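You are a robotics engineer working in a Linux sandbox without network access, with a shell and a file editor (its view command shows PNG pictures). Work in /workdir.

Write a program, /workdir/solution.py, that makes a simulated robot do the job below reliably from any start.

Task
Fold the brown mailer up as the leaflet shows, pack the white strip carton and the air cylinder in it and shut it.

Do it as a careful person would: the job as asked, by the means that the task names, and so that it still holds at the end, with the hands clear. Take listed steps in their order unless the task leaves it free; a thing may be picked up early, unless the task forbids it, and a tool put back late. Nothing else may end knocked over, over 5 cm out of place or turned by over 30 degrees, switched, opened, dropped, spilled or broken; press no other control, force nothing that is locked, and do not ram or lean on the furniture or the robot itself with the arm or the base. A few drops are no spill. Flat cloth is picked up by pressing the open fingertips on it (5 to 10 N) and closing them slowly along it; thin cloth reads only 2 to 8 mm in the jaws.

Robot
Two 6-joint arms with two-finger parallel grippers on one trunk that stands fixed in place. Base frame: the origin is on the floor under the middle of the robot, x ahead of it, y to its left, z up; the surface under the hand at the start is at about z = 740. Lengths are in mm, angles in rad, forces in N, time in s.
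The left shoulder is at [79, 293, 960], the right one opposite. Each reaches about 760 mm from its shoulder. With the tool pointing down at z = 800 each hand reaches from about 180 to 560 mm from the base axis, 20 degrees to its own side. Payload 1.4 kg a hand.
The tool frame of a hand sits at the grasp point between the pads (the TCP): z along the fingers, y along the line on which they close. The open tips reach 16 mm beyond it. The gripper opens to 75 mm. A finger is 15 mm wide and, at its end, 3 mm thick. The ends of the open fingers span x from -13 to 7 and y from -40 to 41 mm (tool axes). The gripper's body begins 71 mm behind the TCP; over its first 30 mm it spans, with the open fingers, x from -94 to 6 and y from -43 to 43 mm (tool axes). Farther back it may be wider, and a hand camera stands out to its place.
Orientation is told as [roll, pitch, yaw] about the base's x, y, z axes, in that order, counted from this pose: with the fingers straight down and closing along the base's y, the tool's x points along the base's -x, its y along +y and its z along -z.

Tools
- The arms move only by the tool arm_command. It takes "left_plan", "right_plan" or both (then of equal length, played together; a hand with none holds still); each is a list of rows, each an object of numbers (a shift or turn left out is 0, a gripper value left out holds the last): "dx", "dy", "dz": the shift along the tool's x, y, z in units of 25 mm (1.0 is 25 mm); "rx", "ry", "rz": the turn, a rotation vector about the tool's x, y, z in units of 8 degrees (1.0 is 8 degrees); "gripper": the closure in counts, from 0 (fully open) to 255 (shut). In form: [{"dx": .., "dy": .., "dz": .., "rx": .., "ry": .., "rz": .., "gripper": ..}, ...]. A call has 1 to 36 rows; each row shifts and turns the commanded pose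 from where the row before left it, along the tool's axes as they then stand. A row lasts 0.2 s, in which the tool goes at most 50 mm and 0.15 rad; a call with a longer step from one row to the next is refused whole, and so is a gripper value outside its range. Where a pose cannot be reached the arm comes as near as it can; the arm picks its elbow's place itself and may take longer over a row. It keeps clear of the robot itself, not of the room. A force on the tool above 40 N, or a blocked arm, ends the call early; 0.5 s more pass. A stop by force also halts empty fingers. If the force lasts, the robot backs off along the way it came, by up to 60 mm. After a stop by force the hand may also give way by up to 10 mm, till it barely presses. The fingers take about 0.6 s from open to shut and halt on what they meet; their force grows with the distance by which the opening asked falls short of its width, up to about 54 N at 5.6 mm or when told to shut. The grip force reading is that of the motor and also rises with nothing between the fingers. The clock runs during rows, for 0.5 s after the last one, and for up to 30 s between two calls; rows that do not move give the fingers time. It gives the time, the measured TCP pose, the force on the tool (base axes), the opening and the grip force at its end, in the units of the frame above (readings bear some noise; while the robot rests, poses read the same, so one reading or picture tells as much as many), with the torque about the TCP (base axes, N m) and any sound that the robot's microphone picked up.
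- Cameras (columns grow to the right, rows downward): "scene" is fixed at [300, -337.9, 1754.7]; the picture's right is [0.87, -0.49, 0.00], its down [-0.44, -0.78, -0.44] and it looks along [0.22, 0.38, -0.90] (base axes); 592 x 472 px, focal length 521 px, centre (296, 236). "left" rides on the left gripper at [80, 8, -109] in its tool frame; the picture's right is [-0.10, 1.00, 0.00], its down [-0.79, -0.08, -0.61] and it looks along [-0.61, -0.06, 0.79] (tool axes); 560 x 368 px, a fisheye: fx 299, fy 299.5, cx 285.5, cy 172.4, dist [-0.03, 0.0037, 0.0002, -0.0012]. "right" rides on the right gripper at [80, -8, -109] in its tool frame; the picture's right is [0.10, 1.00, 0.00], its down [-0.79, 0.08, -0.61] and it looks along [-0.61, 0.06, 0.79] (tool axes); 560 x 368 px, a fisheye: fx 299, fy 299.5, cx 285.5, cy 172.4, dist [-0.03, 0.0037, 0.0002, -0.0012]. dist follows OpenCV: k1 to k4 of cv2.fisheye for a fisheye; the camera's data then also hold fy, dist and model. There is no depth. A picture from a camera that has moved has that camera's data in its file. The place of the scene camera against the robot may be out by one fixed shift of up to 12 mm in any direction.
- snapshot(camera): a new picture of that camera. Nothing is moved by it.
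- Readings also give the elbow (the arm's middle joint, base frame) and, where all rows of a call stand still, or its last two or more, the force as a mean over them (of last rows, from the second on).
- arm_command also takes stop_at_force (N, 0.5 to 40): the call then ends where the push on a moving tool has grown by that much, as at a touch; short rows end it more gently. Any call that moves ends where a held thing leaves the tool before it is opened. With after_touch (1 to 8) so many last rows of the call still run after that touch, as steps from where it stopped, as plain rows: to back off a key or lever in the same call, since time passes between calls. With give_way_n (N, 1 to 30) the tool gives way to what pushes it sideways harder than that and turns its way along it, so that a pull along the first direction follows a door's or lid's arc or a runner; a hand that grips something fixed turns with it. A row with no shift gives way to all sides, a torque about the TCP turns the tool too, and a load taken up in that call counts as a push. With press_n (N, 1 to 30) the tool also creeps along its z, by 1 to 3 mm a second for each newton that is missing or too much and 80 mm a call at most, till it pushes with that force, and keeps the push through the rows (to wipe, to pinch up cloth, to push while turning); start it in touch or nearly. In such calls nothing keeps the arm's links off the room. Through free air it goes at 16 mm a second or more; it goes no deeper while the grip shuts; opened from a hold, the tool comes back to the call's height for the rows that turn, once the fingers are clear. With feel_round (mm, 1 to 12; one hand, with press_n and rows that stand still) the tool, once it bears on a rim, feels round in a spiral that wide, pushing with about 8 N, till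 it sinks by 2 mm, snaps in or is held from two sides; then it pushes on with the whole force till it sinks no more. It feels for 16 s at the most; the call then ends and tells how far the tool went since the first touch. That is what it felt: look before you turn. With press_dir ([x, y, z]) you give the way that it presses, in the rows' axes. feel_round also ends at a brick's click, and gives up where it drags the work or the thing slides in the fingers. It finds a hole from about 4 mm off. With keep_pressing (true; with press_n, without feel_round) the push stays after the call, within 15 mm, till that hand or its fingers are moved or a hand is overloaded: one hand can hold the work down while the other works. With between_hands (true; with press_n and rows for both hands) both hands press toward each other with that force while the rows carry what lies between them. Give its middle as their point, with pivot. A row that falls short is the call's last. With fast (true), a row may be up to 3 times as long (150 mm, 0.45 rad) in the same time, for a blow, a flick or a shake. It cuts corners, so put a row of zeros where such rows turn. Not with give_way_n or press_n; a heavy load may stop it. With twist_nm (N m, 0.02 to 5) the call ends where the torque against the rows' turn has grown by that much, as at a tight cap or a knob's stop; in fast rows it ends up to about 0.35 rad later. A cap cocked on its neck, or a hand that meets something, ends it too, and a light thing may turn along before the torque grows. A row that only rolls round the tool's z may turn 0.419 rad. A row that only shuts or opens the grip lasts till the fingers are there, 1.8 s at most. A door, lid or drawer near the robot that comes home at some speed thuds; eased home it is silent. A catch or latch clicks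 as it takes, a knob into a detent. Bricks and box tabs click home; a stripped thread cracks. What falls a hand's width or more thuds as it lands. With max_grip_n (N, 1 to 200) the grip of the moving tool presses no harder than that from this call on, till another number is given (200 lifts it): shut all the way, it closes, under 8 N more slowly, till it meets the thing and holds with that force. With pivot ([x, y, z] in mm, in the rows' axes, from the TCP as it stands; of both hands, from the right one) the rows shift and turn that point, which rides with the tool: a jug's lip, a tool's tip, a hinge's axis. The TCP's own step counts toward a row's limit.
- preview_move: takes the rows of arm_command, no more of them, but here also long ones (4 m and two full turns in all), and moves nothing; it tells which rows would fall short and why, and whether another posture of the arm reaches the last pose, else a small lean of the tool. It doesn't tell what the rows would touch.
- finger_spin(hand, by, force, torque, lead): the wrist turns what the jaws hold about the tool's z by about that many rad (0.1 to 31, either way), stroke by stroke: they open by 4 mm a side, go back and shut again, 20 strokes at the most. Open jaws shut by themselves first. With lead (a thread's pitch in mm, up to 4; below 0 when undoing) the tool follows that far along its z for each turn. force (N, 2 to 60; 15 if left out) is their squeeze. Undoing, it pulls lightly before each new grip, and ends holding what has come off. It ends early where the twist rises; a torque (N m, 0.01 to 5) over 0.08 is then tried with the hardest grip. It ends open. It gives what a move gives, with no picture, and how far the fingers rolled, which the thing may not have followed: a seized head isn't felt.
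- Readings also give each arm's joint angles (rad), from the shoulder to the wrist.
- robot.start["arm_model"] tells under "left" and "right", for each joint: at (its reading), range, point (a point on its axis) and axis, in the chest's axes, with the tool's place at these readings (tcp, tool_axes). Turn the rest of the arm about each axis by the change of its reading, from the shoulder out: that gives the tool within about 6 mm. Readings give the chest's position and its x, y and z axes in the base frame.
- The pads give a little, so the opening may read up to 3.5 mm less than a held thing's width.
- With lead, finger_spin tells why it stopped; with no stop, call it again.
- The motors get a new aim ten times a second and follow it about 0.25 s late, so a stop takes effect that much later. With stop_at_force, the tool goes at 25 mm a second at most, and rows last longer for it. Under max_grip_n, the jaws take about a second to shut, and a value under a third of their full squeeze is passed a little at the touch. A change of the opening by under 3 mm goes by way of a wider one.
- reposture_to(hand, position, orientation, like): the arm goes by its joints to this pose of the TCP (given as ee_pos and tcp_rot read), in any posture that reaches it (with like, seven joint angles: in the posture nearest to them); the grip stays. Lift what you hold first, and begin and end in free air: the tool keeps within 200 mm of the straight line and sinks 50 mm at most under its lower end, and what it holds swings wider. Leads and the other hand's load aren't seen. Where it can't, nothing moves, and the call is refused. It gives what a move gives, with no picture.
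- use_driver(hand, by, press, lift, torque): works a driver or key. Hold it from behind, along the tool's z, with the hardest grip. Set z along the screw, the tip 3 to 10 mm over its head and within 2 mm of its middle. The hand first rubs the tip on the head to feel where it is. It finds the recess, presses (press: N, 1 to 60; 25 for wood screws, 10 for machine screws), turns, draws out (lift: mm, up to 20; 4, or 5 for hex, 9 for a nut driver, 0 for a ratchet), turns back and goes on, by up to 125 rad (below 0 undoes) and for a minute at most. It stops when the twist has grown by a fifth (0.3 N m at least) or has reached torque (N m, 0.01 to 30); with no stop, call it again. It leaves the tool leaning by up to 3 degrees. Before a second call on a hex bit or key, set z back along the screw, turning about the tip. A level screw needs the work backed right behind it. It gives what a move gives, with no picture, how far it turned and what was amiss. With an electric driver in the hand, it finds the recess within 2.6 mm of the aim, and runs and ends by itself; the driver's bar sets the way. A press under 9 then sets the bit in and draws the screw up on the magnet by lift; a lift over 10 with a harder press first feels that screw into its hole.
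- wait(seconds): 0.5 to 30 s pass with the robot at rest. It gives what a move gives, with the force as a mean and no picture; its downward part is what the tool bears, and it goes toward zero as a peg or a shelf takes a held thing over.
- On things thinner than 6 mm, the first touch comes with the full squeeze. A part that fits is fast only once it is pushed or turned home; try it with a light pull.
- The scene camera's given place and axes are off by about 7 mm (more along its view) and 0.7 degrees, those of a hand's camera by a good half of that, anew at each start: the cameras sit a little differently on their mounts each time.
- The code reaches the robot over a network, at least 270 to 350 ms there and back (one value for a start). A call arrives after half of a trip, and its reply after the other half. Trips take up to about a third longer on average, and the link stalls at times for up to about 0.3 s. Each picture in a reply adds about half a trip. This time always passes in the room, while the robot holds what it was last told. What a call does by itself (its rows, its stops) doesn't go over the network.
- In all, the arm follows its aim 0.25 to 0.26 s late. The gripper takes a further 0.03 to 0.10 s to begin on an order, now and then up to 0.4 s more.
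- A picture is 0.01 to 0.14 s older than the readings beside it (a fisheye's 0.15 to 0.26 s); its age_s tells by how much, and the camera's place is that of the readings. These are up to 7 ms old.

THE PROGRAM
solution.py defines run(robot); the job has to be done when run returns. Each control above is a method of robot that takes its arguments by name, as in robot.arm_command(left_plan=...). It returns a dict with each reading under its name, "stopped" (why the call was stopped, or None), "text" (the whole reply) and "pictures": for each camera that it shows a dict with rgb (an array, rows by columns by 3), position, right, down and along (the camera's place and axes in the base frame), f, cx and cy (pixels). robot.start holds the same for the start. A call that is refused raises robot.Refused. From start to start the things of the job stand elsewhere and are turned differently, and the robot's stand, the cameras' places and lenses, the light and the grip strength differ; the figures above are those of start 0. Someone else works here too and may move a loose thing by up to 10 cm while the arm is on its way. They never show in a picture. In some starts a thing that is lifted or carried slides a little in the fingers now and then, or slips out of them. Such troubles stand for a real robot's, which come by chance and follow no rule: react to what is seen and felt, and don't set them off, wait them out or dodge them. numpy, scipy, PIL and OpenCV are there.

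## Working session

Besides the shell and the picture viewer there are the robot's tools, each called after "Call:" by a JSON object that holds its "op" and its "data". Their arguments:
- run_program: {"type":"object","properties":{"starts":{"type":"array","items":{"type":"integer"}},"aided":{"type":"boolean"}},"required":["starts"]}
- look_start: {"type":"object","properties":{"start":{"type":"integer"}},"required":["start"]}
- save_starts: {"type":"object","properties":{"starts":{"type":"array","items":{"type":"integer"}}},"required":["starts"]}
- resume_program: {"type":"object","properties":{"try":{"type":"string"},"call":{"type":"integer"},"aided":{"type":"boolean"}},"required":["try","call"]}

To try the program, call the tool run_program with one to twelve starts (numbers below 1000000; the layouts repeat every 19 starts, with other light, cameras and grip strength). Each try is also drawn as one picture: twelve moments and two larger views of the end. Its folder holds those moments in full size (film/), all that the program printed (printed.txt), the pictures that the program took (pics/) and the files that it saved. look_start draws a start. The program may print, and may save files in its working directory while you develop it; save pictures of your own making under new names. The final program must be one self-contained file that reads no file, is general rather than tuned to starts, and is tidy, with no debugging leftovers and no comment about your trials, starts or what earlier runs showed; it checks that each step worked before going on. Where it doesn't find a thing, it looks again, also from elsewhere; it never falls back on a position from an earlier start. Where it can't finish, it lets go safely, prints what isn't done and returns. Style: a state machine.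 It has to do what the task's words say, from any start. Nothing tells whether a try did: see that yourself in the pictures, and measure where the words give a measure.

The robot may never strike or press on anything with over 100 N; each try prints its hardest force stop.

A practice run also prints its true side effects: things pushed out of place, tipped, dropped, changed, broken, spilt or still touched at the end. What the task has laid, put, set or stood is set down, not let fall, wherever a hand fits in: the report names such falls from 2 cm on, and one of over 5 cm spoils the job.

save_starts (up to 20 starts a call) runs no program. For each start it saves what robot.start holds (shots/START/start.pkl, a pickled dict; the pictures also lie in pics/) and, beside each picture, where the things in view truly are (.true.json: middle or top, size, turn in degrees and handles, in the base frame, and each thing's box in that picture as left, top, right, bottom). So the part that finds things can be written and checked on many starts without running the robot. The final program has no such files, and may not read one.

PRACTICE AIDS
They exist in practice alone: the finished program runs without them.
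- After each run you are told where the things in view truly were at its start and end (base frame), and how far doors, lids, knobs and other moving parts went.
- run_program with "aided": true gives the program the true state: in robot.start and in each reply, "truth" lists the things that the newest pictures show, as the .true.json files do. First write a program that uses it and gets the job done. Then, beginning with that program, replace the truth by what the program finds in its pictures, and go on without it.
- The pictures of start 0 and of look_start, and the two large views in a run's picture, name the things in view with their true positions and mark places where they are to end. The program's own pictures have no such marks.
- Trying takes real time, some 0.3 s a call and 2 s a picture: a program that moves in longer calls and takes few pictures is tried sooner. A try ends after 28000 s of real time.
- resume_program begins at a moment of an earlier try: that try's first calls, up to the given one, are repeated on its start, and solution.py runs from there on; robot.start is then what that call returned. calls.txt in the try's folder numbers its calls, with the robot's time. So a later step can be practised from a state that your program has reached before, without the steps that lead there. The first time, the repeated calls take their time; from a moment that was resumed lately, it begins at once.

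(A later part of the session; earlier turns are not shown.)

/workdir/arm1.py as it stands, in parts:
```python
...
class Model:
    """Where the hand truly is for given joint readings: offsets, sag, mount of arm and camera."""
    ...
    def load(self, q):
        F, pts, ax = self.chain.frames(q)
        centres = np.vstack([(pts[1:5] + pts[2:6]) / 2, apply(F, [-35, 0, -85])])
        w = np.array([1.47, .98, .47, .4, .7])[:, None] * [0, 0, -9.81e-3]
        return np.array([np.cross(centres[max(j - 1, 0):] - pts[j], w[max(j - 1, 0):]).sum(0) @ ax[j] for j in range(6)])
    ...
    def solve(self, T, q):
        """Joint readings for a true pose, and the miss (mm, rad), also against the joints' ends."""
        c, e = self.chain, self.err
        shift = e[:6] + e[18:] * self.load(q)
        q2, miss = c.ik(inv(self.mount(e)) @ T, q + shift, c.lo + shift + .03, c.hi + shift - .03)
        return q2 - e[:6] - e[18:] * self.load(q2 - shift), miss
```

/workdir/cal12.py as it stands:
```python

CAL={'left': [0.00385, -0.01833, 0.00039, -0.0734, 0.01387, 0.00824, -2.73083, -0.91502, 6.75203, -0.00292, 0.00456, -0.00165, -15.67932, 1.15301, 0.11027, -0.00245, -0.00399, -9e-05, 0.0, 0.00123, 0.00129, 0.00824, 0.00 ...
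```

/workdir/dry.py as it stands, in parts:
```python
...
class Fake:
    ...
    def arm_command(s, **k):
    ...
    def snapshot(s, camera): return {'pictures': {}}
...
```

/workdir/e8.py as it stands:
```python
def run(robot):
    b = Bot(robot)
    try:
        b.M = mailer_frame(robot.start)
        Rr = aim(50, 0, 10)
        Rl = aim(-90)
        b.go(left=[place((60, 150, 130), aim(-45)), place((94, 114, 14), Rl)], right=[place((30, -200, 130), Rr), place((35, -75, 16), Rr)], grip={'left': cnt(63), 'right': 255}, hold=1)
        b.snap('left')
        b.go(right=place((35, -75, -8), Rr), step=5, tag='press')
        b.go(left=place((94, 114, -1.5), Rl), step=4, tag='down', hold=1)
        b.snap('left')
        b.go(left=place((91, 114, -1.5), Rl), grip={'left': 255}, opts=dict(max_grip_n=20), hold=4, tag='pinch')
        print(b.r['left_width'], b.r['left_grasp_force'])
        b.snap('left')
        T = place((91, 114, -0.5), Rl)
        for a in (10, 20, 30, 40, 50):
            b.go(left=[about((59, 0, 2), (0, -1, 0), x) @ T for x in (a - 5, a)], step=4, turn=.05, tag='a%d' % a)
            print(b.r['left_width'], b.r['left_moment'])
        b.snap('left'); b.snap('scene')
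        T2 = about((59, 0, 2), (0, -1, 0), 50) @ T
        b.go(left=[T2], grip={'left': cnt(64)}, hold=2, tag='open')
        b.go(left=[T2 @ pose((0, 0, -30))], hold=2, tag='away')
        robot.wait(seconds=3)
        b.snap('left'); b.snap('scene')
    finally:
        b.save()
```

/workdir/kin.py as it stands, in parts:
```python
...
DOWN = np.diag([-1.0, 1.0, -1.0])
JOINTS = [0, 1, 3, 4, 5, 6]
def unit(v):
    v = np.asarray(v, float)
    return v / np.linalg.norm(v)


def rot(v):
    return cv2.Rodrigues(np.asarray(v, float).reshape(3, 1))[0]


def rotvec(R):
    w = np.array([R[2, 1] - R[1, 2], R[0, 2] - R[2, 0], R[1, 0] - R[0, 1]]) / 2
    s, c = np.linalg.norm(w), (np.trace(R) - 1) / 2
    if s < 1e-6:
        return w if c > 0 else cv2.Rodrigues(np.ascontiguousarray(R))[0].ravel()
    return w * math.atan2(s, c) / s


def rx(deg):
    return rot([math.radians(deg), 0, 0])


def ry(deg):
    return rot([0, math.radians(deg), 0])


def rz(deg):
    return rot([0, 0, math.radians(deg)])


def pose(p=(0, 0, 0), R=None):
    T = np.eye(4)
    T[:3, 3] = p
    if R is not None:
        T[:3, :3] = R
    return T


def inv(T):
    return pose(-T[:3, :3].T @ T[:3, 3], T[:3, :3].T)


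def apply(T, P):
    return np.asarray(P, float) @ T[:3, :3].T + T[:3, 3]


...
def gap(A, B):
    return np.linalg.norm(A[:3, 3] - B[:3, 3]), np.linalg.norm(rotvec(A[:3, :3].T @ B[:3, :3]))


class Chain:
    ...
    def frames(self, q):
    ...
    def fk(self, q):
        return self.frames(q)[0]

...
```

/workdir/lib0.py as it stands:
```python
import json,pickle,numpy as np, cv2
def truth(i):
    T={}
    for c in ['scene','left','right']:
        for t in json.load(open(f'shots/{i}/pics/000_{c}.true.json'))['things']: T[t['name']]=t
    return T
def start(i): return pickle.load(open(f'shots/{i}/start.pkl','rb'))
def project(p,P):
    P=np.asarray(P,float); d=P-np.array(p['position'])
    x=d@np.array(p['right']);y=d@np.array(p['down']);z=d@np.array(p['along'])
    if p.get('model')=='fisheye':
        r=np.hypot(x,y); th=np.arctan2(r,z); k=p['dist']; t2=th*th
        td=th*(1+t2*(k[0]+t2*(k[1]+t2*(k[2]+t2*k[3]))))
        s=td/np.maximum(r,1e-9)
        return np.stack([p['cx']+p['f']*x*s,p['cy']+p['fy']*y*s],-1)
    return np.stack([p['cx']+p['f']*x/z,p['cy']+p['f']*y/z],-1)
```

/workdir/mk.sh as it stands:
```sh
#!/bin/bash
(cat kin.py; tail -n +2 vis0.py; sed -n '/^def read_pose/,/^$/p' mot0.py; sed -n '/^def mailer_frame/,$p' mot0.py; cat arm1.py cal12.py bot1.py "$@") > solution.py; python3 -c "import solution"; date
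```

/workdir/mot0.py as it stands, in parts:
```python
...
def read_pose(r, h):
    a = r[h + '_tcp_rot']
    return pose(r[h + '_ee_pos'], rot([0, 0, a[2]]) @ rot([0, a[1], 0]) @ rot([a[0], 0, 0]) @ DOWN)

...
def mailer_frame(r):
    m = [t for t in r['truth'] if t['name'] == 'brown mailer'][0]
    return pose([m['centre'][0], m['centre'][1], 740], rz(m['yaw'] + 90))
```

View /workdir/runs/010_start12/film.png

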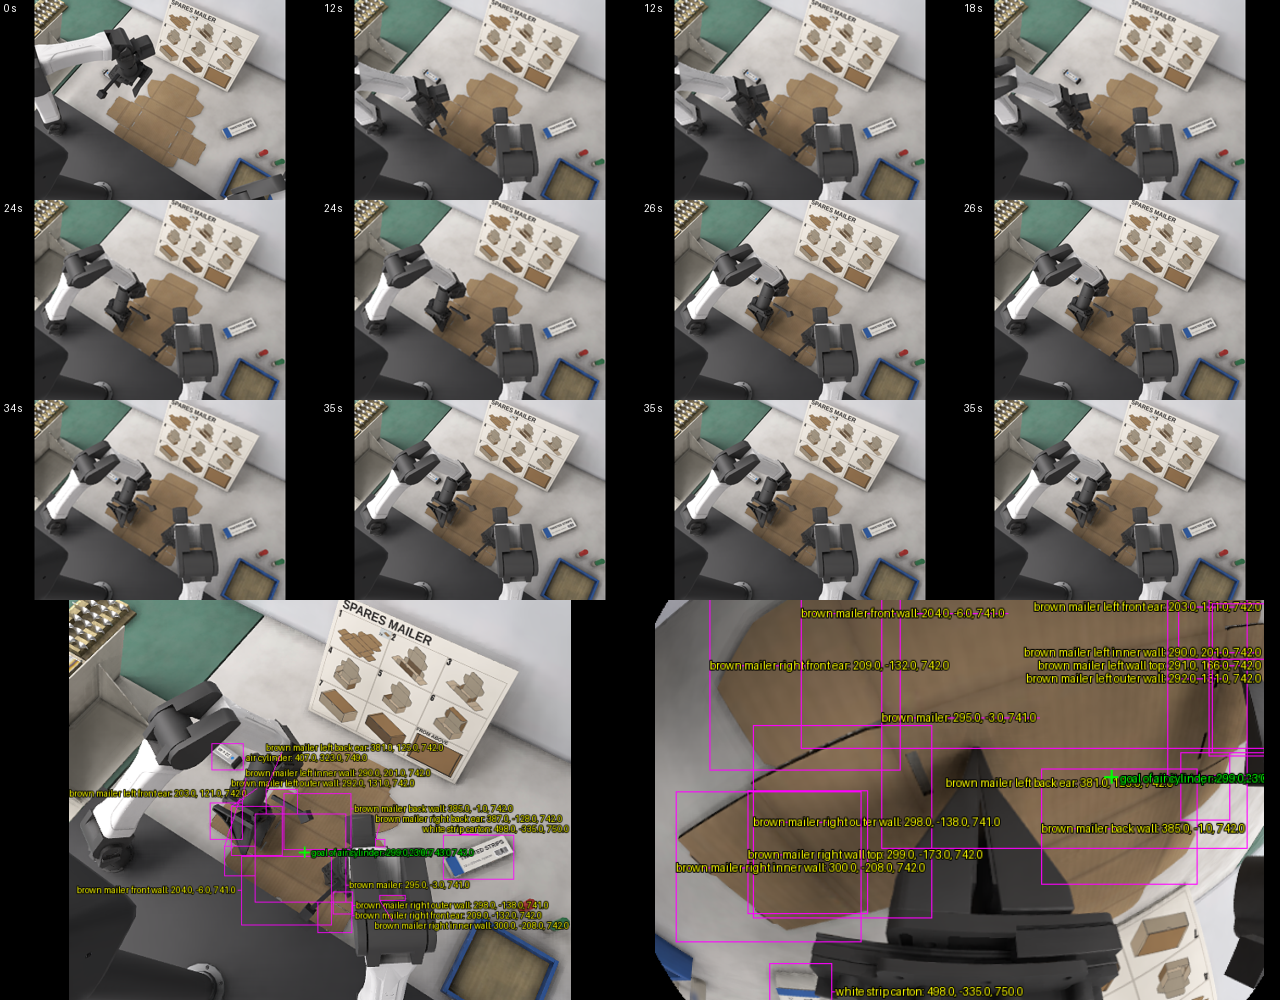

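```bash
cd /workdir && sed -i 's/Rr = aim(50, 0, 10)/Rr = aim(-20, 0, 15)/' e8.py && ./mk.sh e8.py && python3 dry.py 12 | grep -E "MISS|LONG"
```

```text
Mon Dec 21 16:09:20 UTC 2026
```

Call:
{"op": "run_program", "data": {"starts": [12], "aided": true}}

```text
start 12: the program ran to its end; ended at 29 s after 19 calls; force stops 0; side effects: spares box is still touched; picture: runs/013_start12/film.png
truly, at the start (base frame, mm): brown mailer middle [295.0, -13.0, 741.0], turned -88.0 degrees; white strip carton middle [498.0, -335.0, 750.0], turned -36.0 degrees; brown mailer inside top [299.0, -12.0, 743.0], turned -88.0 degrees; air cylinder middle [407.0, 323.0, 749.0], turned 85.0 degrees; green plug gauge middle [432.0, -528.0, 782.0], turned -90.0 degrees; red plug gauge middle [432.0, -458.0, 782.0], turned -90.0 degrees; yellow oil bottle middle [462.0, -602.0, 790.0], turned -90.0 degrees; brown mailer left outer wall middle [290.0, 122.0, 741.0], turned to -0.0 degrees (shut 90.0, open 0.0); brown mailer left wall top middle [289.0, 157.0, 741.0], turned to 0.0 degrees (shut 90.0, open 0.0); brown mailer left back ear middle [380.0, 116.0, 741.0], turned to 0.0 degrees (shut 90.0, open 0.0); brown mailer left inner wall middle [288.0, 191.0, 741.0], turned to 0.0 degrees (shut 90.0, open 0.0); brown mailer left front ear middle [202.0, 111.0, 741.0], turned to -0.0 degrees (shut 90.0, open 0.0); brown mailer back wall middle [385.0, -10.0, 741.0], turned to -0.0 degrees (shut 90.0, open 0.0); brown mailer left lid wing middle [471.0, 108.0, 741.0], turned to 0.0 degrees (shut 90.0, open 0.0); brown mailer front wall middle [204.0, -15.0, 741.0], turned to 0.0 degrees (shut 90.0, open 0.0); brown mailer lid middle [474.0, -7.0, 741.0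], turned to -0.0 degrees (shut 90.0, open 0.0)
truly, at the end (base frame, mm): brown mailer middle [296.0, -11.0, 741.0], turned -89.0 degrees; white strip carton middle [498.0, -335.0, 750.0], turned -36.0 degrees; brown mailer inside top [300.0, -11.0, 743.0], turned -89.0 degrees; air cylinder middle [407.0, 323.0, 749.0], turned 85.0 degrees; brown mailer right outer wall middle [299.0, -146.0, 741.0], turned to 0.0 degrees (shut 90.0, open 0.0); brown mailer left back ear middle [383.0, 116.0, 742.0], turned to 0.0 degrees (shut 90.0, open 0.0); brown mailer left outer wall middle [294.0, 124.0, 742.0], turned to -0.0 degrees (shut 90.0, open 0.0); brown mailer right back ear middle [388.0, -136.0, 742.0], turned to 0.0 degrees (shut 90.0, open 0.0); brown mailer left wall top middle [293.0, 158.0, 742.0], turned to 0.0 degrees (shut 90.0, open 0.0); brown mailer back wall middle [387.0, -10.0, 741.0], turned to 0.0 degrees (shut 90.0, open 0.0); brown mailer right wall top middle [299.0, -181.0, 742.0], turned to -0.0 degrees (shut 90.0, open 0.0); brown mailer left inner wall middle [293.0, 193.0, 742.0], turned to -0.0 degrees (shut 90.0, open 0.0); brown mailer right inner wall middle [300.0, -215.0, 742.0], turned to -0.0 degrees (shut 90.0, open 0.0); brown mailer right front ear middle [209.0, -139.0, 742.0], turned to 0.0 degrees (shut 90.0, open 0.0); brown mailer left front ear middle [205.0, 113.0, 742.0], turned to -0.0 degrees (shut 90.0, open 0.0); brown mailer left lid wing middle [474.0, 107.0, 742.0], turned to 0.0 degrees (shut 90.0, open 0.0)
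truly, parts that move: brown mailer left outer wall turns from 90 (shut) to 0 (open) degrees: -0 at the start, -0 to -0 on the way, -0 at the end; brown mailer left wall top turns from 90 (shut) to 0 (open) degrees: 0 at the start, 0 to 0 on the way, 0 at the end; brown mailer left back ear turns from 90 (shut) to 0 (open) degrees: 0 at the start, 0 to 0 on the way, 0 at the end; brown mailer left inner wall turns from 90 (shut) to 0 (open) degrees: 0 at the start, 0 to 0 on the way, -0 at the end; brown mailer left front ear turns from 90 (shut) to 0 (open) degrees: -0 at the start, -0 to -0 on the way, -0 at the end; brown mailer back wall turns from 90 (shut) to 0 (open) degrees: -0 at the start, -0 to -0 on the way, 0 at the end; brown mailer left lid wing turns from 90 (shut) to 0 (open) degrees: 0 at the start, 0 to 0 on the way, 0 at the end; brown mailer front wall turns from 90 (shut) to 0 (open) degrees: 0 at the start, 0 to 0 on the way, 0 at the end
  1   4.1  l aim(94.0,114.0,14.0) at(94.2,116.0,16.9) F(-1.1,1.0,0.5) r aim(35.0,-75.0,16.0) at(35.8,-74.1,16.0) F(-3.6,-1.8,1.5) M(295,-13,741,2,t0)
   snap 0 left  M(295,-13,741,2,t0)
  2   6.5 press r aim(35.0,-75.0,-8.0) at(37.3,-74.0,2.3) F(-1.8,-1.1,7.2) M(295,-13,741,2,t0)
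  3   8.3 down l aim(94.0,114.0,-1.5) at(94.9,114.5,1.8) F(1.0,-0.4,1.4) M(295,-13,741,2,t0)
   snap 1 left  M(295,-13,741,2,t0)
  4  10.6 pinch l aim(91.0,114.0,-1.5) at(92.3,114.6,1.6) F(-2.2,1.7,0.8) M(295,-12,741,2,t0)
40.7 0.1
   snap 2 left  M(295,-12,741,1,t0)
  5  12.9 a10 l aim(90.9,114.0,5.1) at(91.0,114.6,3.9) F(3.6,-3.0,-2.0) M(296,-11,741,1,t0)
0.2 [-0.05, 0.1, 0.0]
  6  14.7 a20 l aim(89.9,114.0,10.6) at(90.2,113.9,8.7) F(2.6,-2.7,-1.8) M(296,-11,741,1,t0)
0.2 [0.05, 0.0, 0.02]
  7  16.3 a30 l aim(88.0,114.0,15.8) at(87.8,114.3,13.6) F(2.1,-1.3,0.4) M(296,-11,741,1,t0)
0.2 [-0.01, 0.07, -0.03]
  8  18.0 a40 l aim(85.1,114.0,20.7) at(86.3,114.6,21.2) F(1.7,-2.6,-1.9) M(296,-11,741,1,t0)
0.2 [0.02, 0.03, 0.04]
  9  19.6 a50 l aim(81.5,114.0,24.9) at(82.2,113.0,26.0) F(-1.3,2.3,2.7) M(296,-11,741,1,t0)
0.2 [0.03, 0.1, -0.05]
   snap 3 left  M(296,-11,741,1,t0)
   snap 4 scene  M(296,-11,741,1,t0)
 10  22.4 open l aim(81.5,114.0,24.9) at(84.5,114.1,29.5) F(1.5,-0.3,1.1) M(296,-11,741,1,t0)
 11  23.8 away l aim(58.5,114.0,44.2) at(60.1,112.9,41.7) F(1.7,-1.0,-1.3) M(296,-11,741,1,t0)
   snap 5 left  M(296,-11,741,1,t0)
   snap 6 scene  M(296,-11,741,1,t0)
```

```bash
cd /workdir && python3 mont.py 13 0:3 2 840
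```

```text
7
```

View /workdir/pics/m.png

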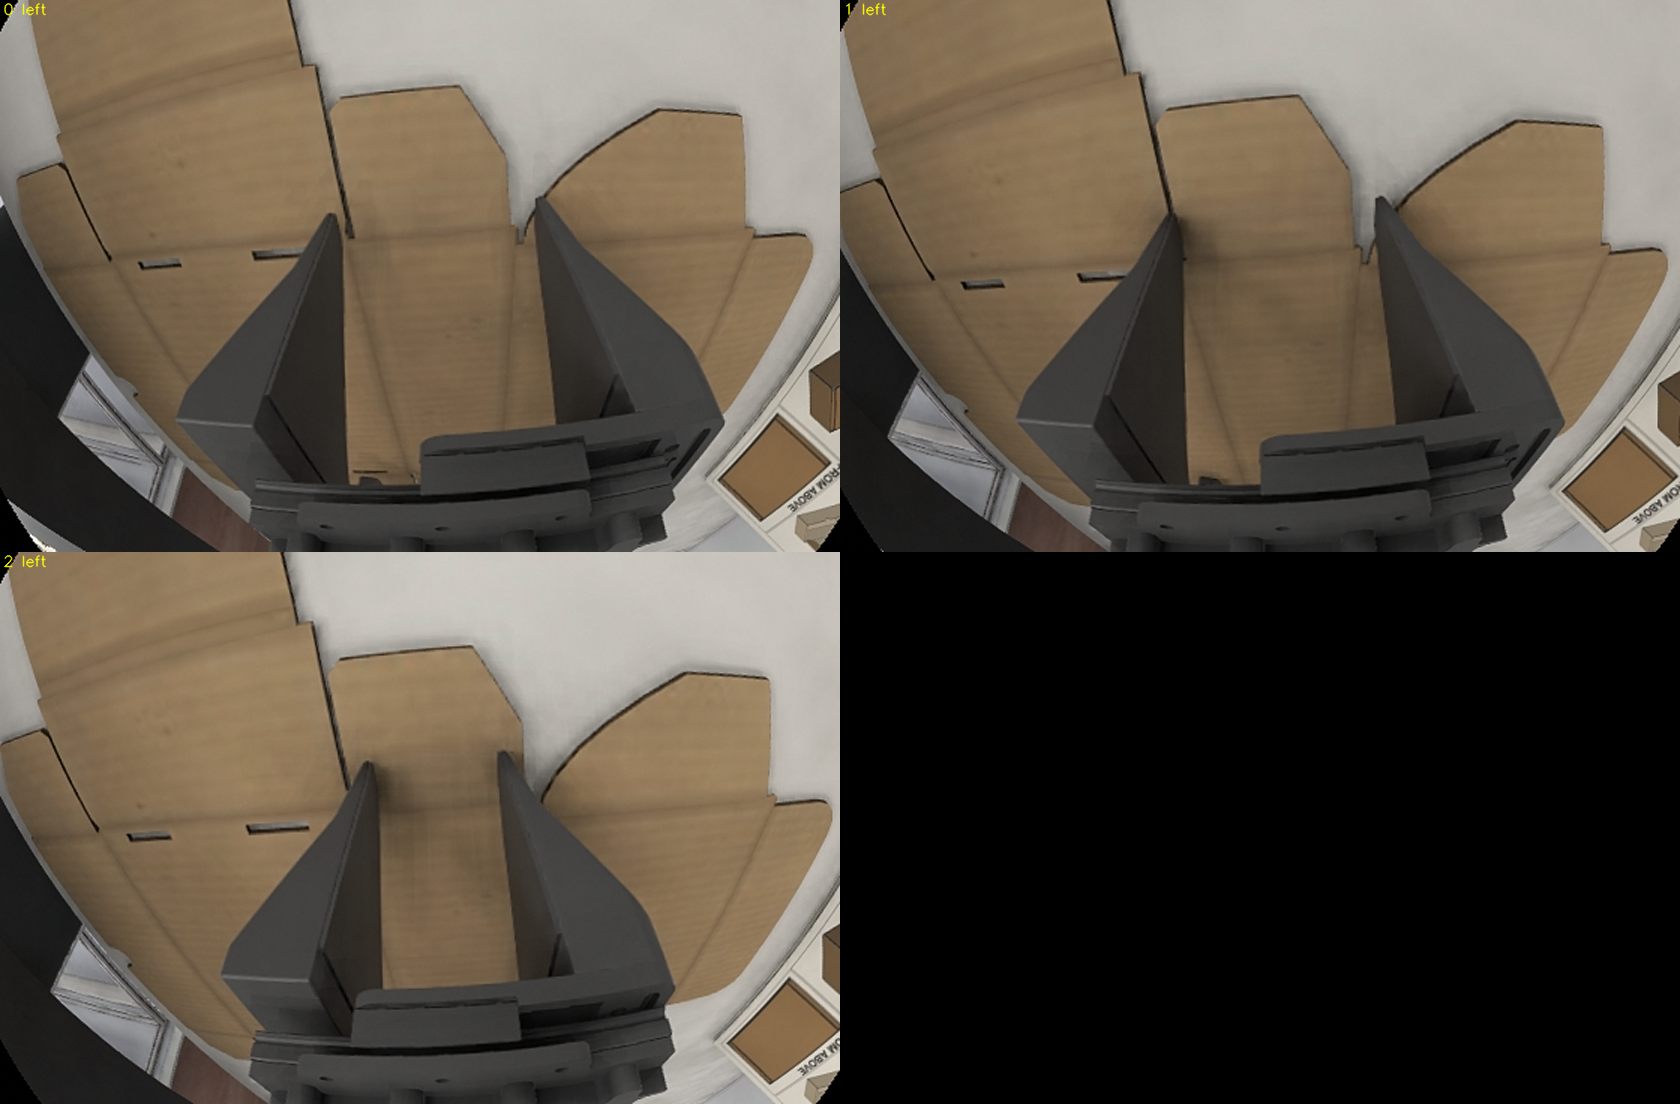

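```bash
cd /workdir && cat > t9.py <<'EOF'
from vis0 import *
from mont import *
exec(open('mot0.py').read()); exec(open('arm1.py').read()); exec(open('cal12.py').read())
np.set_printoptions(linewidth=200,suppress=True,precision=3)
D=[]
for run in (4,5,6,7,8,13):
    try: log=load(run)
    except Exception as e: print(run,e); continue
    s=log[0][1]; ms={h:Model(s,h) for h in('left','right')}
    for h in ms: ms[h].err=np.array(CAL[h])
    for tag,r,aim in log[1:]:
        if not tag.startswith('go') or r['stopped'] or any('out of reach' in k for k in r): continue
        for h in ms:
            m=ms[h]; q=np.array(r[h+'_joint angles'])[JOINTS]
            qc,miss=m.solve(aim[h],q); qc,miss=m.solve(aim[h],qc)
            if miss[0]>.5: continue
            F,p,a=m.chain.frames(q)
            tau=np.cross(a,F[:3,3]-p)@np.array(r[h+'_force'])/1000+a@np.array(r[h+'_moment'])
            D.append((run,h=='left',qc-q,tau,m.load(q)))
d=np.array([x[2] for x in D]); t=np.array([x[3] for x in D]); g=np.array([x[4] for x in D]); L=np.array([x[1] for x in D])
print(len(d))
for hh in (1,0):
  for j in range(6):
    k=(L==hh)&(np.abs(d[:,j])<.3)
    A=np.c_[d[k,j],np.ones(k.sum()),g[k,j]]
    c=np.linalg.lstsq(A,-t[k,j],rcond=None)[0]
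    print(hh,j,c,'rms',np.std(A@c+t[k,j]).round(3),'range',d[k,j].min().round(3),d[k,j].max().round(3),'tau',t[k,j].min().round(2),t[k,j].max().round(2))
EOF
python3 t9.py; cat runs/007*/printed.txt | cut -c1-170 | head -70
```

```text
266
1 0 [0.748 0.08  0.   ] rms 0.41 range -0.017 0.174 tau -2.24 1.27
1 1 [ 3.124  0.062 -0.001] rms 0.556 range -0.022 0.082 tau -2.96 0.89
1 2 [ 3.409  0.947 -0.24 ] rms 0.587 range -0.126 0.019 tau -1.51 1.77
1 3 [ 3.633 -0.117  0.396] rms 0.424 range -0.091 0.044 tau -1.09 1.21
1 4 [11.036 -0.012  0.101] rms 0.131 range -0.092 0.012 tau -0.38 1.06
1 5 [0.183 0.033 0.594] rms 0.081 range -0.015 0.181 tau -0.33 0.11
0 0 [77.049  0.091  0.   ] rms 0.242 range -0.005 0.012 tau -1.39 0.38
0 1 [67.455 -1.821  0.204] rms 0.285 range -0.005 0.08 tau -5.23 0.45
0 2 [90.3    1.506 -0.524] rms 0.348 range -0.001 0.027 tau -2.16 1.84
0 3 [ 8.675 -0.345 -0.142] rms 0.252 range -0.087 -0.0 tau -0.21 1.46
0 4 [ 8.103 -0.022  1.227] rms 0.094 range -0.009 0.036 tau -0.62 0.32
0 5 [ 3.409 -0.023 -6.152] rms 0.047 range -0.007 0.004 tau -0.18 0.25
  1   3.6  l aim(-0.0,250.0,30.0) at(-1.5,246.1,30.3) F(0.3,-0.8,0.3) r aim(10.0,-70.0,40.0) at(8.8,-69.1,42.2) F(-3.8,-1.9,2.0) M(295,-13,741,2,t0)
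   snap 0 scene  M(295,-13,741,2,t0)
  2   6.2 press r aim(10.0,-70.0,-25.0) at(11.9,-67.1,2.7) F(-2.6,-6.4,20.3) l aim(-0.0,248.0,-4.0) at(0.3,246.2,-0.4) F(-0.1,0.1,1.4) M(295,-12,741,2,t0)
  3   8.4 c in l aim(-0.0,222.0,-3.0) at(-2.0,235.0,-0.4) F(-1.5,4.1,3.1) M(295,-12,741,2,t0)
  4  10.2 side 7 l aim(-0.0,222.2,13.8) at(-2.9,234.7,11.5) F(-0.1,2.4,-0.8) M(295,-12,741,2,t0) Li=2 Lt=2 Lo=3
  5  11.9 side 14 l aim(-0.0,220.4,27.3) at(-3.0,232.1,24.7) F(0.3,3.5,-1.4) M(295,-12,741,2,t0) Li=4 Lt=5 Lo=7
  6  13.3 side 20 l aim(-0.0,217.4,38.5) at(-0.8,221.5,36.3) F(2.1,0.3,-1.4) M(295,-12,741,2,t0)
  7  15.2 side 30 l aim(-0.0,209.3,56.0) at(-1.7,212.2,54.9) F(0.8,0.2,-1.6) M(295,-12,741,2,t0)
  8  17.0 side 40 l aim(-0.0,197.8,71.5) at(0.7,200.6,70.4) F(-0.2,0.1,-1.4) M(295,-12,741,2,t0)
  9  18.9 side 50 l aim(-0.0,183.2,84.5) at(1.3,185.3,84.1) F(-2.7,1.3,-0.2) M(295,-12,741,2,t0)
 10  20.8 side 60 l aim(-0.0,166.0,94.3) at(-0.3,166.8,93.5) F(-1.1,0.0,0.7) M(295,-12,741,2,t0)
   snap 1 left  M(295,-12,741,2,t0)
 11  22.9 to l aim(-0.0,150.0,80.0) at(-0.8,151.8,80.1) F(0.2,0.9,-0.6) M(295,-12,741,2,t0)
 12  24.7 to l aim(-0.0,120.0,70.0) at(0.5,122.5,69.6) F(-1.0,1.2,1.2) M(295,-12,741,2,t0)
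 13  26.3 to l aim(-0.0,100.0,60.0) at(-1.3,102.2,60.8) F(-1.5,1.2,-0.3) M(295,-12,741,2,t0)
   snap 2 left  M(295,-12,741,2,t0)
 14  30.2 to l aim(-0.0,220.0,60.0) at(-0.2,219.8,57.8) F(0.7,-1.2,-0.6) M(295,-12,741,2,t0)
 15  31.7 to l aim(-0.0,220.0,60.0) at(-0.2,219.8,57.8) F(1.4,-0.7,0.8) M(295,-12,741,2,t0)
 16  35.1 to l aim(-0.0,100.0,55.0) at(-0.8,99.6,55.1) F(-0.8,2.1,0.3) M(295,-11,741,2,t0)
   snap 3 left  M(295,-11,741,2,t0)
 17  37.4 to l aim(-0.0,75.0,45.0) at(-2.2,77.8,44.1) F(-0.4,1.2,0.1) M(295,-11,741,2,t0)
 18  39.1 to l aim(-0.0,60.0,35.0) at(-1.4,61.9,35.3) F(-0.5,1.2,0.5) M(295,-11,741,2,t0)
   snap 4 left  M(295,-11,741,2,t0)
 19  43.2 to l aim(-0.0,200.0,45.0) at(-1.6,198.7,42.7) F(0.5,-1.2,0.2) M(295,-11,741,2,t0)
 20  44.7 to l aim(-0.0,200.0,45.0) at(-1.6,198.7,42.7) F(0.9,-1.1,-0.5) M(295,-11,741,2,t0)
   snap 5 left  M(295,-11,741,2,t0)
   snap 6 scene  M(295,-11,741,2,t0)
```

```bash
cd /workdir && cat > bot1.py <<'EOF'

import pickle
HANDS = ('left', 'right')
TIP = np.array([0, 0, 16.0])
STIFF = np.array([80, 80, 80, 10, 10, 10.0])
FLEX = np.array([.001, .001, .001, .009, .009, .009])
def aim(heading, tilt=0, roll=0):
    return rz(heading) @ ry(-tilt) @ rx(roll) @ DOWN
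def about(point, axis, deg):
    p = np.asarray(point, float)
    return pose(p) @ pose(R=rot(np.radians(deg) * unit(axis))) @ pose(-p)
def cnt(w): return int(round(255 * (1 - w / 75)))
class Way:
    """A tool pose given by where its point `at` is, with the force that this point exerts and the opening."""
    def __init__(self, P, R, at=TIP, push=(0, 0, 0), width=None):
        self.P, self.R, self.at, self.push, self.width = np.array(P, float), R, np.array(at, float), np.array(push, float), width
    @property
    def T(self): return pose(self.P - self.R @ self.at, self.R)
    def moved(self, X):
        return Way(apply(X, self.P), X[:3, :3] @ self.R, self.at, X[:3, :3] @ self.push, self.width)
    def but(self, **k):
        return Way(**{**self.__dict__, **k})
    def toward(self, o, s):
        at = self.at + s * (o.at - self.at)
        P0 = apply(self.T, at); P1 = apply(o.T, at)
        return Way(P0 + s * (P1 - P0), self.R @ rot(s * rotvec(self.R.T @ o.R)), at, self.push + s * (o.push - self.push), o.width)
SHORT = {'front wall':'F','back wall':'B','left front ear':'LFe','right front ear':'RFe','left back ear':'LBe','right back ear':'RBe','left outer wall':'Lo','left wall top':'Lt','left inner wall':'Li','right outer wall':'Ro','right wall top':'Rt','right inner wall':'Ri','lid':'lid','left lid wing':'Lw','right lid wing':'Rw'}
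def angles(r):
    o=[]
    for t in r.get('truth', []):
        n=t['name'][13:]
        if 'now' in t and t['name'].startswith('brown') and abs(t['now'])>=.5: o.append(f"{SHORT.get(n,n)}={t['now']:.{int(abs(t['now'])<10)}f}")
        if t['name']=='brown mailer': o.insert(0,f"M({t['centre'][0]:.0f},{t['centre'][1]:.0f},{t['centre'][2]-741:.0f},{t['yaw']+90:.0f},t{t['tilt']})")
    return ' '.join(o)
class Bot:
    def __init__(self, robot, start=None):
        self.robot = robot
        self.r = robot.start
        self.m = {h: Model(start or robot.start, h) for h in HANDS}
        for h in HANDS: self.m[h].err = np.array(CAL[h])
        self.cmd, self.qc, self.way = {}, {}, {}
        for h in HANDS: self.sync(h)
        self.M = np.eye(4)
        self.log = []; self.strict = True
        self.note('start', robot.start)
    def sync(self, h):
        T = self.tool(h)
        self.cmd[h] = read_pose(self.r, h); self.qc[h] = self.q(h); self.way[h] = Way(apply(T, TIP), T[:3, :3])
    def note(self, tag, r):
        self.log.append((tag, {k: v for k, v in r.items() if k != 'text'}, {h: w.T.copy() for h, w in self.way.items()}))
    def save(self):
        pickle.dump(self.log, open('log.pkl', 'wb'))
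    def q(self, h): return np.array(self.r[h + '_joint angles'])[JOINTS]
    def tool(self, h): return self.m[h].tool(self.q(h))
    def at(self, h, pt=TIP): return apply(inv(self.M) @ self.tool(h), pt)
    def here(self, h): return self.way[h].moved(inv(self.M))
    def command(self, h, w, q):
        m = self.m[h]
        q, miss = m.solve(w.T, q)
        F, pts, ax = m.chain.frames(q)
        tau = np.cross(ax, apply(F, w.at) - pts) @ w.push / 1000
        return q, m.chain.fk(q + tau * (1 / STIFF + FLEX)), miss
    def rows(self, h, path, step, turn):
        out = []; A = self.way[h]; q = self.qc[h]; C = self.cmd[h]
        for B in path:
            B = B.moved(self.M)
            d, a = gap(A.T, B.T)
            d = np.linalg.norm(apply(A.T, B.at) - B.P)
            d2, a2 = gap(C, self.command(h, B, q)[1])
            n = max(1, int(math.ceil(max(d / step, a / turn, d2 / 42, a2 / .13, np.linalg.norm(A.push - B.push) / 4))))
            for k in range(n):
                w = A.toward(B, (k + 1) / n)
                q, C, miss = self.command(h, w, q)
                if miss[0] > 2 and k == n - 1: print('MISS', h, np.round(miss, 2), q.round(2))
                out.append((w, q, C))
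            A = B
        return out
    def go(self, step=35, turn=0.12, hold=0, tag='', opts=None, **paths):
        P = {h: self.rows(h, p if isinstance(p, list) else [p], step, turn) for h, p in paths.items()}
        n = max(len(p) for p in P.values()) + hold
        for k0 in range(0, n, 36):
            plans = {}
            for h, p in P.items():
                rows = []
                for k in range(k0, min(n, k0 + 36)):
                    self.way[h], self.qc[h], B = p[min(k, len(p) - 1)]
                    D = inv(self.cmd[h]) @ B
                    v = np.r_[D[:3, 3] / 25, rotvec(D[:3, :3]) / math.radians(8)]
                    row = dict(zip(['dx', 'dy', 'dz', 'rx', 'ry', 'rz'], map(float, v.round(5))))
                    if self.way[h].width is not None: row['gripper'] = cnt(self.way[h].width)
                    rows.append(row); self.cmd[h] = B
                plans[h + '_plan'] = rows
            self.r = self.robot.arm_command(**plans, **(opts or {}))
            self.note('go ' + tag, self.r)
            short = [k[:5] + v for k, v in self.r.items() if 'out of reach' in k]
            if self.r['stopped'] or short:
                print('STOPPED', self.r['stopped'], short)
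                for h in P: self.sync(h)
                if short and self.strict: raise RuntimeError('short')
                break
        f = lambda v, d=1: '(' + ','.join('%.*f' % (d, a) for a in v) + ')'
        print('%d' % (len(self.log) - 1), tag, *[h[0] + f(self.here(h).P, 0) + f(self.at(h, self.way[h].at)) + 'F' + f(self.r[h + '_force'], 0) + 'w%.0f' % self.r[h + '_width'] for h in P], angles(self.r))
        return self.r
    def snap(self, cam, tag=''):
        s = self.robot.snapshot(camera=cam)
        self.note('snap ' + tag, {**self.r, **s})
        print('  snap', sum(l[0].startswith('snap') for l in self.log) - 1, cam, tag, angles(s))
        return s
    def wait(self, s):
        self.r = self.robot.wait(seconds=s); self.note('wait', self.r); print(len(self.log) - 1, 'wait', angles(self.r))
EOF
cat > e9.py <<'EOF'

def run(robot):
    b = Bot(robot)
    try:
        b.M = mailer_frame(robot.start)
        I = (0, -38, 16)
        b.go(left=[Way((0, 162, 100), aim(0), I, width=75), Way((0, 162, 14), aim(0, 0, -3), I)], hold=1)
        b.snap('scene')
        b.go(left=[Way((0, 162, 2.5), aim(0, 0, -3), I), Way((0, 200, 1), aim(0, 0, -3), TIP, (0, 0, -8))], step=5, tag='down')
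        print(b.at('left', I), b.at('left', (0, 38, 16)))
        b.snap('left')
        b.go(left=Way((0, 162, 2.5), aim(0, 0, -3), I, (0, 0, -10), width=0), opts=dict(max_grip_n=7), hold=8, tag='squeeze')
        w = b.r['left_width']; I = (0, -w / 2 - 1, 16); P = b.at('left', I); P[2] = 2.5
        b.snap('left')
        for a in (5, 15, 25, 35, 45, 55):
            b.go(left=Way(P, aim(0, 0, a), I, (0, 0, -12)), turn=.06, tag='a%d' % a)
            if a == 25: b.snap('left')
        b.snap('left')
        b.go(left=Way(P, aim(0, 0, 55), I, (0, 0, -3), width=75), hold=2, tag='open')
        b.go(left=Way(P + (0, 0, 20), aim(0, 0, 55), I), tag='up')
        b.go(left=Way(P + (0, -30, 90), aim(0, 0, 30), I), tag='up')
        b.snap('scene')
        b.wait(3)
        # back ear, inner finger in the slit
        I = (0, -38, 16)
        b.go(left=[Way((57, 130, 90), aim(-90), I, width=68), Way((58, 125, 14), aim(-90, 0, -2), (0, -35, 16))], hold=1)
        I = (0, -35, 16)
        b.go(left=[Way((58, 125, 2.5), aim(-90, 0, -2), I), Way((93, 125, 1), aim(-90, 0, -2), TIP, (0, 0, -8))], step=5, tag='down')
        b.snap('left')
        b.go(left=Way((58, 125, 2.5), aim(-90, 0, -2), I, (0, 0, -10), width=0), opts=dict(max_grip_n=7), hold=10, tag='squeeze')
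        w = b.r['left_width']; I = (0, -w / 2 - 1, 16); P = b.at('left', I); P[2] = 2.0
        b.snap('left')
        for a in (5, 15, 25, 35, 45):
            b.go(left=Way(P, aim(-90, 0, a), I, (0, 0, -12)), turn=.06, tag='a%d' % a)
        b.snap('left')
        b.go(left=Way(P, aim(-90, 0, 45), I, (0, 0, -3), width=75), hold=2, tag='open')
        b.go(left=Way(P + (-20, 0, 40), aim(-90, 0, 45), I), tag='up')
        b.snap('scene')
    finally:
        b.save()
EOF
./mk.sh e9.py;  python3 dry.py 12 | grep -E "MISS|LONG|Err"
```

```text
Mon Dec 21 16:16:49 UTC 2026
MISS left [5.25 0.02] [0.73 1.08 1.4  1.51 2.19 1.03]
MISS left [5.34 0.02] [0.73 1.08 1.4  1.51 2.19 1.03]
MISS left [15.8   0.07] [0.73 1.03 1.4  1.51 2.19 1.03]
```

Call:
{"op": "run_program", "data": {"starts": [12], "aided": true}}

```text
start 12: the program ran to its end; ended at 50 s after 33 calls; force stops 0; side effects: none; picture: runs/014_start12/film.png
truly, at the start (base frame, mm): brown mailer middle [295.0, -13.0, 741.0], turned -88.0 degrees; white strip carton middle [498.0, -335.0, 750.0], turned -36.0 degrees; brown mailer inside top [299.0, -12.0, 743.0], turned -88.0 degrees; air cylinder middle [407.0, 323.0, 749.0], turned 85.0 degrees; green plug gauge middle [432.0, -528.0, 782.0], turned -90.0 degrees; red plug gauge middle [432.0, -458.0, 782.0], turned -90.0 degrees; yellow oil bottle middle [462.0, -602.0, 790.0], turned -90.0 degrees; brown mailer left outer wall middle [290.0, 122.0, 741.0], turned to -0.0 degrees (shut 90.0, open 0.0); brown mailer left wall top middle [289.0, 157.0, 741.0], turned to 0.0 degrees (shut 90.0, open 0.0); brown mailer left back ear middle [380.0, 116.0, 741.0], turned to 0.0 degrees (shut 90.0, open 0.0); brown mailer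 left inner wall middle [288.0, 191.0, 741.0], turned to 0.0 degrees (shut 90.0, open 0.0); brown mailer left front ear middle [202.0, 111.0, 741.0], turned to -0.0 degrees (shut 90.0, open 0.0); brown mailer back wall middle [385.0, -10.0, 741.0], turned to -0.0 degrees (shut 90.0, open 0.0); brown mailer left lid wing middle [471.0, 108.0, 741.0], turned to 0.0 degrees (shut 90.0, open 0.0); brown mailer front wall middle [204.0, -15.0, 741.0], turned to 0.0 degrees (shut 90.0, open 0.0); brown mailer lid middle [474.0, -7.0, 741.0], turned to -0.0 degrees (shut 90.0, open 0.0)
truly, at the end (base frame, mm): brown mailer middle [301.0, -9.0, 742.0], turned -90.0 degrees; white strip carton middle [498.0, -335.0, 750.0], turned -36.0 degrees; brown mailer inside top [305.0, -9.0, 743.0], turned -90.0 degrees; air cylinder middle [407.0, 323.0, 749.0], turned 85.0 degrees; brown mailer left outer wall middle [300.0, 126.0, 742.0], turned to -0.0 degrees (shut 90.0, open 0.0); brown mailer left back ear middle [390.0, 117.0, 742.0], turned to 0.2 degrees (shut 90.0, open 0.0); brown mailer left wall top middle [300.0, 161.0, 742.0], turned to 0.1 degrees (shut 90.0, open 0.0); brown mailer left inner wall middle [300.0, 195.0, 742.0], turned to 0.6 degrees (shut 90.0, open 0.0); brown mailer back wall middle [391.0, -9.0, 742.0], turned to 0.0 degrees (shut 90.0, open 0.0); brown mailer left front ear middle [211.0, 117.0, 742.0], turned to 0.0 degrees (shut 90.0, open 0.0); brown mailer left lid wing middle [481.0, 107.0, 742.0], turned to 0.1 degrees (shut 90.0, open 0.0); brown mailer front wall middle [210.0, -9.0, 742.0], turned to 0.0 degrees (shut 90.0, open 0.0); brown mailer lid middle [480.0, -9.0, 742.0], turned to 0.0 degrees (shut 90.0, open 0.0); green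 plug gauge middle [432.0, -528.0, 782.0], turned -90.0 degrees; red plug gauge middle [432.0, -458.0, 782.0], turned -90.0 degrees; yellow oil bottle middle [462.0, -602.0, 790.0], turned -90.0 degrees
truly, parts that move: brown mailer left outer wall turns from 90 (shut) to 0 (open) degrees: -0 at the start, -0.2 to -0 on the way, -0 at the end; brown mailer left wall top turns from 90 (shut) to 0 (open) degrees: 0 at the start, -0.4 to 0.7 on the way, 0.1 at the end; brown mailer left back ear turns from 90 (shut) to 0 (open) degrees: 0 at the start, 0 to 6.3 on the way, 0.2 at the end; brown mailer left inner wall turns from 90 (shut) to 0 (open) degrees: 0 at the start, 0 to 6.6 on the way, 0.6 at the end; brown mailer left front ear turns from 90 (shut) to 0 (open) degrees: -0 at the start, -0 to -0 on the way, 0 at the end; brown mailer back wall turns from 90 (shut) to 0 (open) degrees: -0 at the start, -0 to 5.6 on the way, 0 at the end; brown mailer left lid wing turns from 90 (shut) to 0 (open) degrees: 0 at the start, 0 to 0.1 on the way, 0.1 at the end; brown mailer front wall turns from 90 (shut) to 0 (open) degrees: 0 at the start, 0 to 0 on the way, 0 at the end
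1  l(-0,162,14)(-2.4,157.1,13.6)F(-0,-0,0)w75 M(295,-13,0,2,t0)
  snap 0 scene  M(295,-13,0,2,t0)
3 down l(-0,200,1)(0.0,199.5,1.0)F(-3,-1,10)w75 M(295,-13,0,2,t0)
[1.95788197e-03 1.61557134e+02 2.69739168e+00] [ 8.20971578e-02  2.37478641e+02 -7.54903415e-01]
  snap 1 left  M(295,-13,0,2,t0)
5 squeeze l(-0,162,2)(0.2,165.2,2.2)F(1,0,13)w62 M(295,-13,1,2,t0) Li=0.8
  snap 2 left  M(295,-13,1,2,t0) Li=0.8
7 a5 l(0,171,2)(0.3,170.7,1.8)F(-2,2,12)w62 M(295,-13,1,2,t0) Li=6.6 Lt=0.7
8 a15 l(0,171,2)(2.7,169.0,0.6)F(-1,0,7)w49 M(295,-11,1,1,t0)
9 a25 l(0,171,2)(4.2,161.5,-5.1)F(-3,1,10)w23 M(295,-6,1,1,t0) Li=0.5
  snap 3 left  M(296,-5,1,1,t0) Li=0.5
11 a35 l(0,171,2)(8.6,159.6,-14.5)F(-3,3,6)w0 M(296,-1,1,0,t0) Li=0.5
12 a45 l(0,171,2)(8.1,161.7,-19.2)F(-5,4,7)w0 M(296,-1,1,0,t0) Li=0.5
MISS left [7.07 0.03] [0.74 1.1  1.38 1.51 2.18 1.04]
13 a55 l(0,171,2)(8.7,162.8,-24.1)F(-2,4,8)w0 M(296,-1,1,0,t0) Li=0.5
  snap 4 left  M(296,-1,1,0,t0) Li=0.5
MISS left [7.14 0.03] [0.74 1.1  1.38 1.51 2.18 1.04]
15 open l(0,171,2)(5.1,182.0,7.7)F(1,2,4)w74 M(295,-6,1,0,t0) Li=0.6
MISS left [17.38  0.07] [0.74 1.06 1.38 1.51 2.18 1.04]
16 up l(0,171,22)(9.0,167.6,14.4)F(1,-2,-2)w74 M(296,-9,1,1,t0) Li=0.6
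17 up l(0,141,92)(-1.3,140.0,91.3)F(-3,3,1)w74 M(296,-9,1,1,t0) Li=0.6
  snap 5 scene  M(296,-9,1,1,t0) Li=0.6
19 wait M(296,-9,1,1,t0) Li=0.6
20  l(58,125,14)(58.2,123.1,17.3)F(0,-1,0)w67 M(296,-9,1,1,t0) Li=0.6
21 down l(93,125,1)(93.9,123.9,0.1)F(1,-1,9)w67 M(296,-9,1,1,t0) Li=0.6
  snap 6 left  M(296,-9,1,1,t0) Li=0.6
23 squeeze l(58,125,2)(58.2,123.2,1.9)F(-1,0,10)w63 M(297,-9,1,1,t0) Li=0.6
  snap 7 left  M(297,-9,1,1,t0) Li=0.6
25 a5 l(61,123,2)(59.1,122.5,1.9)F(3,-1,12)w63 M(297,-9,1,1,t0) LBe=6.3 Li=0.6 B=5.6
26 a15 l(61,123,2)(54.0,122.9,-0.3)F(0,-0,11)w46 M(299,-8,1,0,t0) Li=0.6
27 a25 l(61,123,2)(50.0,122.4,-5.7)F(-1,-1,12)w24 M(302,-8,1,-1,t0) Li=0.6
28 a35 l(61,123,2)(46.6,121.7,-13.7)F(2,0,4)w0 M(305,-7,1,-2,t0) Li=0.6
29 a45 l(61,123,2)(43.9,123.1,-17.9)F(2,-1,5)w0 M(302,-7,1,-1,t0) Li=0.6
  snap 8 left  M(302,-7,1,-1,t0) Li=0.6
31 open l(61,123,2)(68.6,121.0,7.4)F(2,0,2)w74 M(301,-9,1,0,t0) Li=0.6
32 up l(41,123,42)(41.3,121.8,38.6)F(1,-2,-3)w75 M(301,-9,1,0,t0) Li=0.6
  snap 9 scene  M(301,-9,1,0,t0) Li=0.6
```

```bash
cd /workdir && cat > e10.py <<'EOF'

def run(robot):
    b = Bot(robot)
    try:
        b.M = mailer_frame(robot.start)
        Rr = aim(-20, 0, 15)
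        W = 30
        P = (-8, W / 2 + 1, 16); C = (0, W / 2 + 1, 16)
        R0, R1, R2 = aim(-10, 0, -50), aim(-10, 20, -50), aim(25, 20, -50)
        b.go(left=[Way((0, 230, 100), aim(0, 0, -30), P, width=W), Way((5, 243, 14), R0, P)], right=[Way((30, -200, 130), Rr, width=0), Way((10, -70, 16), Rr)], hold=1)
        b.snap('scene')
        b.go(left=[Way((5, 243, 0.5), R0, P, (0, 0, -1.5))], right=[Way((10, -70, 2.5), Rr), Way((10, -70, 2.5), Rr, push=(0, 0, -14))], step=5, tag='down')
        b.go(left=[Way((5, 235, 0.5), R0, P, (0, -5, -1))], step=3, tag='in')
        b.snap('left')
        b.go(left=[Way((5, 235, 5), aim(-10, 8, -50), P, (0, -5, 0))], step=1.5, turn=.05, tag='lift')
        b.go(left=[Way((5, 235, 9), R1, P, (0, -5, 0))], step=1.5, turn=.05, tag='lift')
        b.snap('left')
        b.go(left=[Way((5, 235, 9), aim(8, 20, -50), P, (0, -4, 0))], turn=.07, tag='yaw')
        b.go(left=[Way((5, 235, 9), R2, P, (0, -4, 0))], turn=.07, tag='yaw')
        b.snap('left')
        b.go(left=[Way((0, 222, 12), aim(10, 10, -50), C)], step=4, turn=.07, tag='under')
        b.snap('left')
        H = np.array([0, 103.4, 1.3])
        def arc(a, r, roll): return Way(H + r * np.array([0, math.cos(math.radians(a)), math.sin(math.radians(a))]), aim(0, 0, roll), C)
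        for a, r, roll in ((15, 105, -50), (25, 100, -45), (35, 95, -35), (45, 90, -25), (60, 85, -10), (75, 85, 5)):
            b.go(left=arc(a, r, roll), step=10, tag='arc%d' % a)
        b.snap('left'); b.snap('scene')
        b.go(left=[arc(45, 90, -25), arc(25, 100, -45), arc(15, 110, -50)], step=12, tag='back')
        b.snap('scene')
    finally:
        b.save()
EOF
./mk.sh e10.py;  python3 dry.py 12 | grep -E "MISS|LONG|Err"
```

```text
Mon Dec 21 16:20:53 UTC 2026
```

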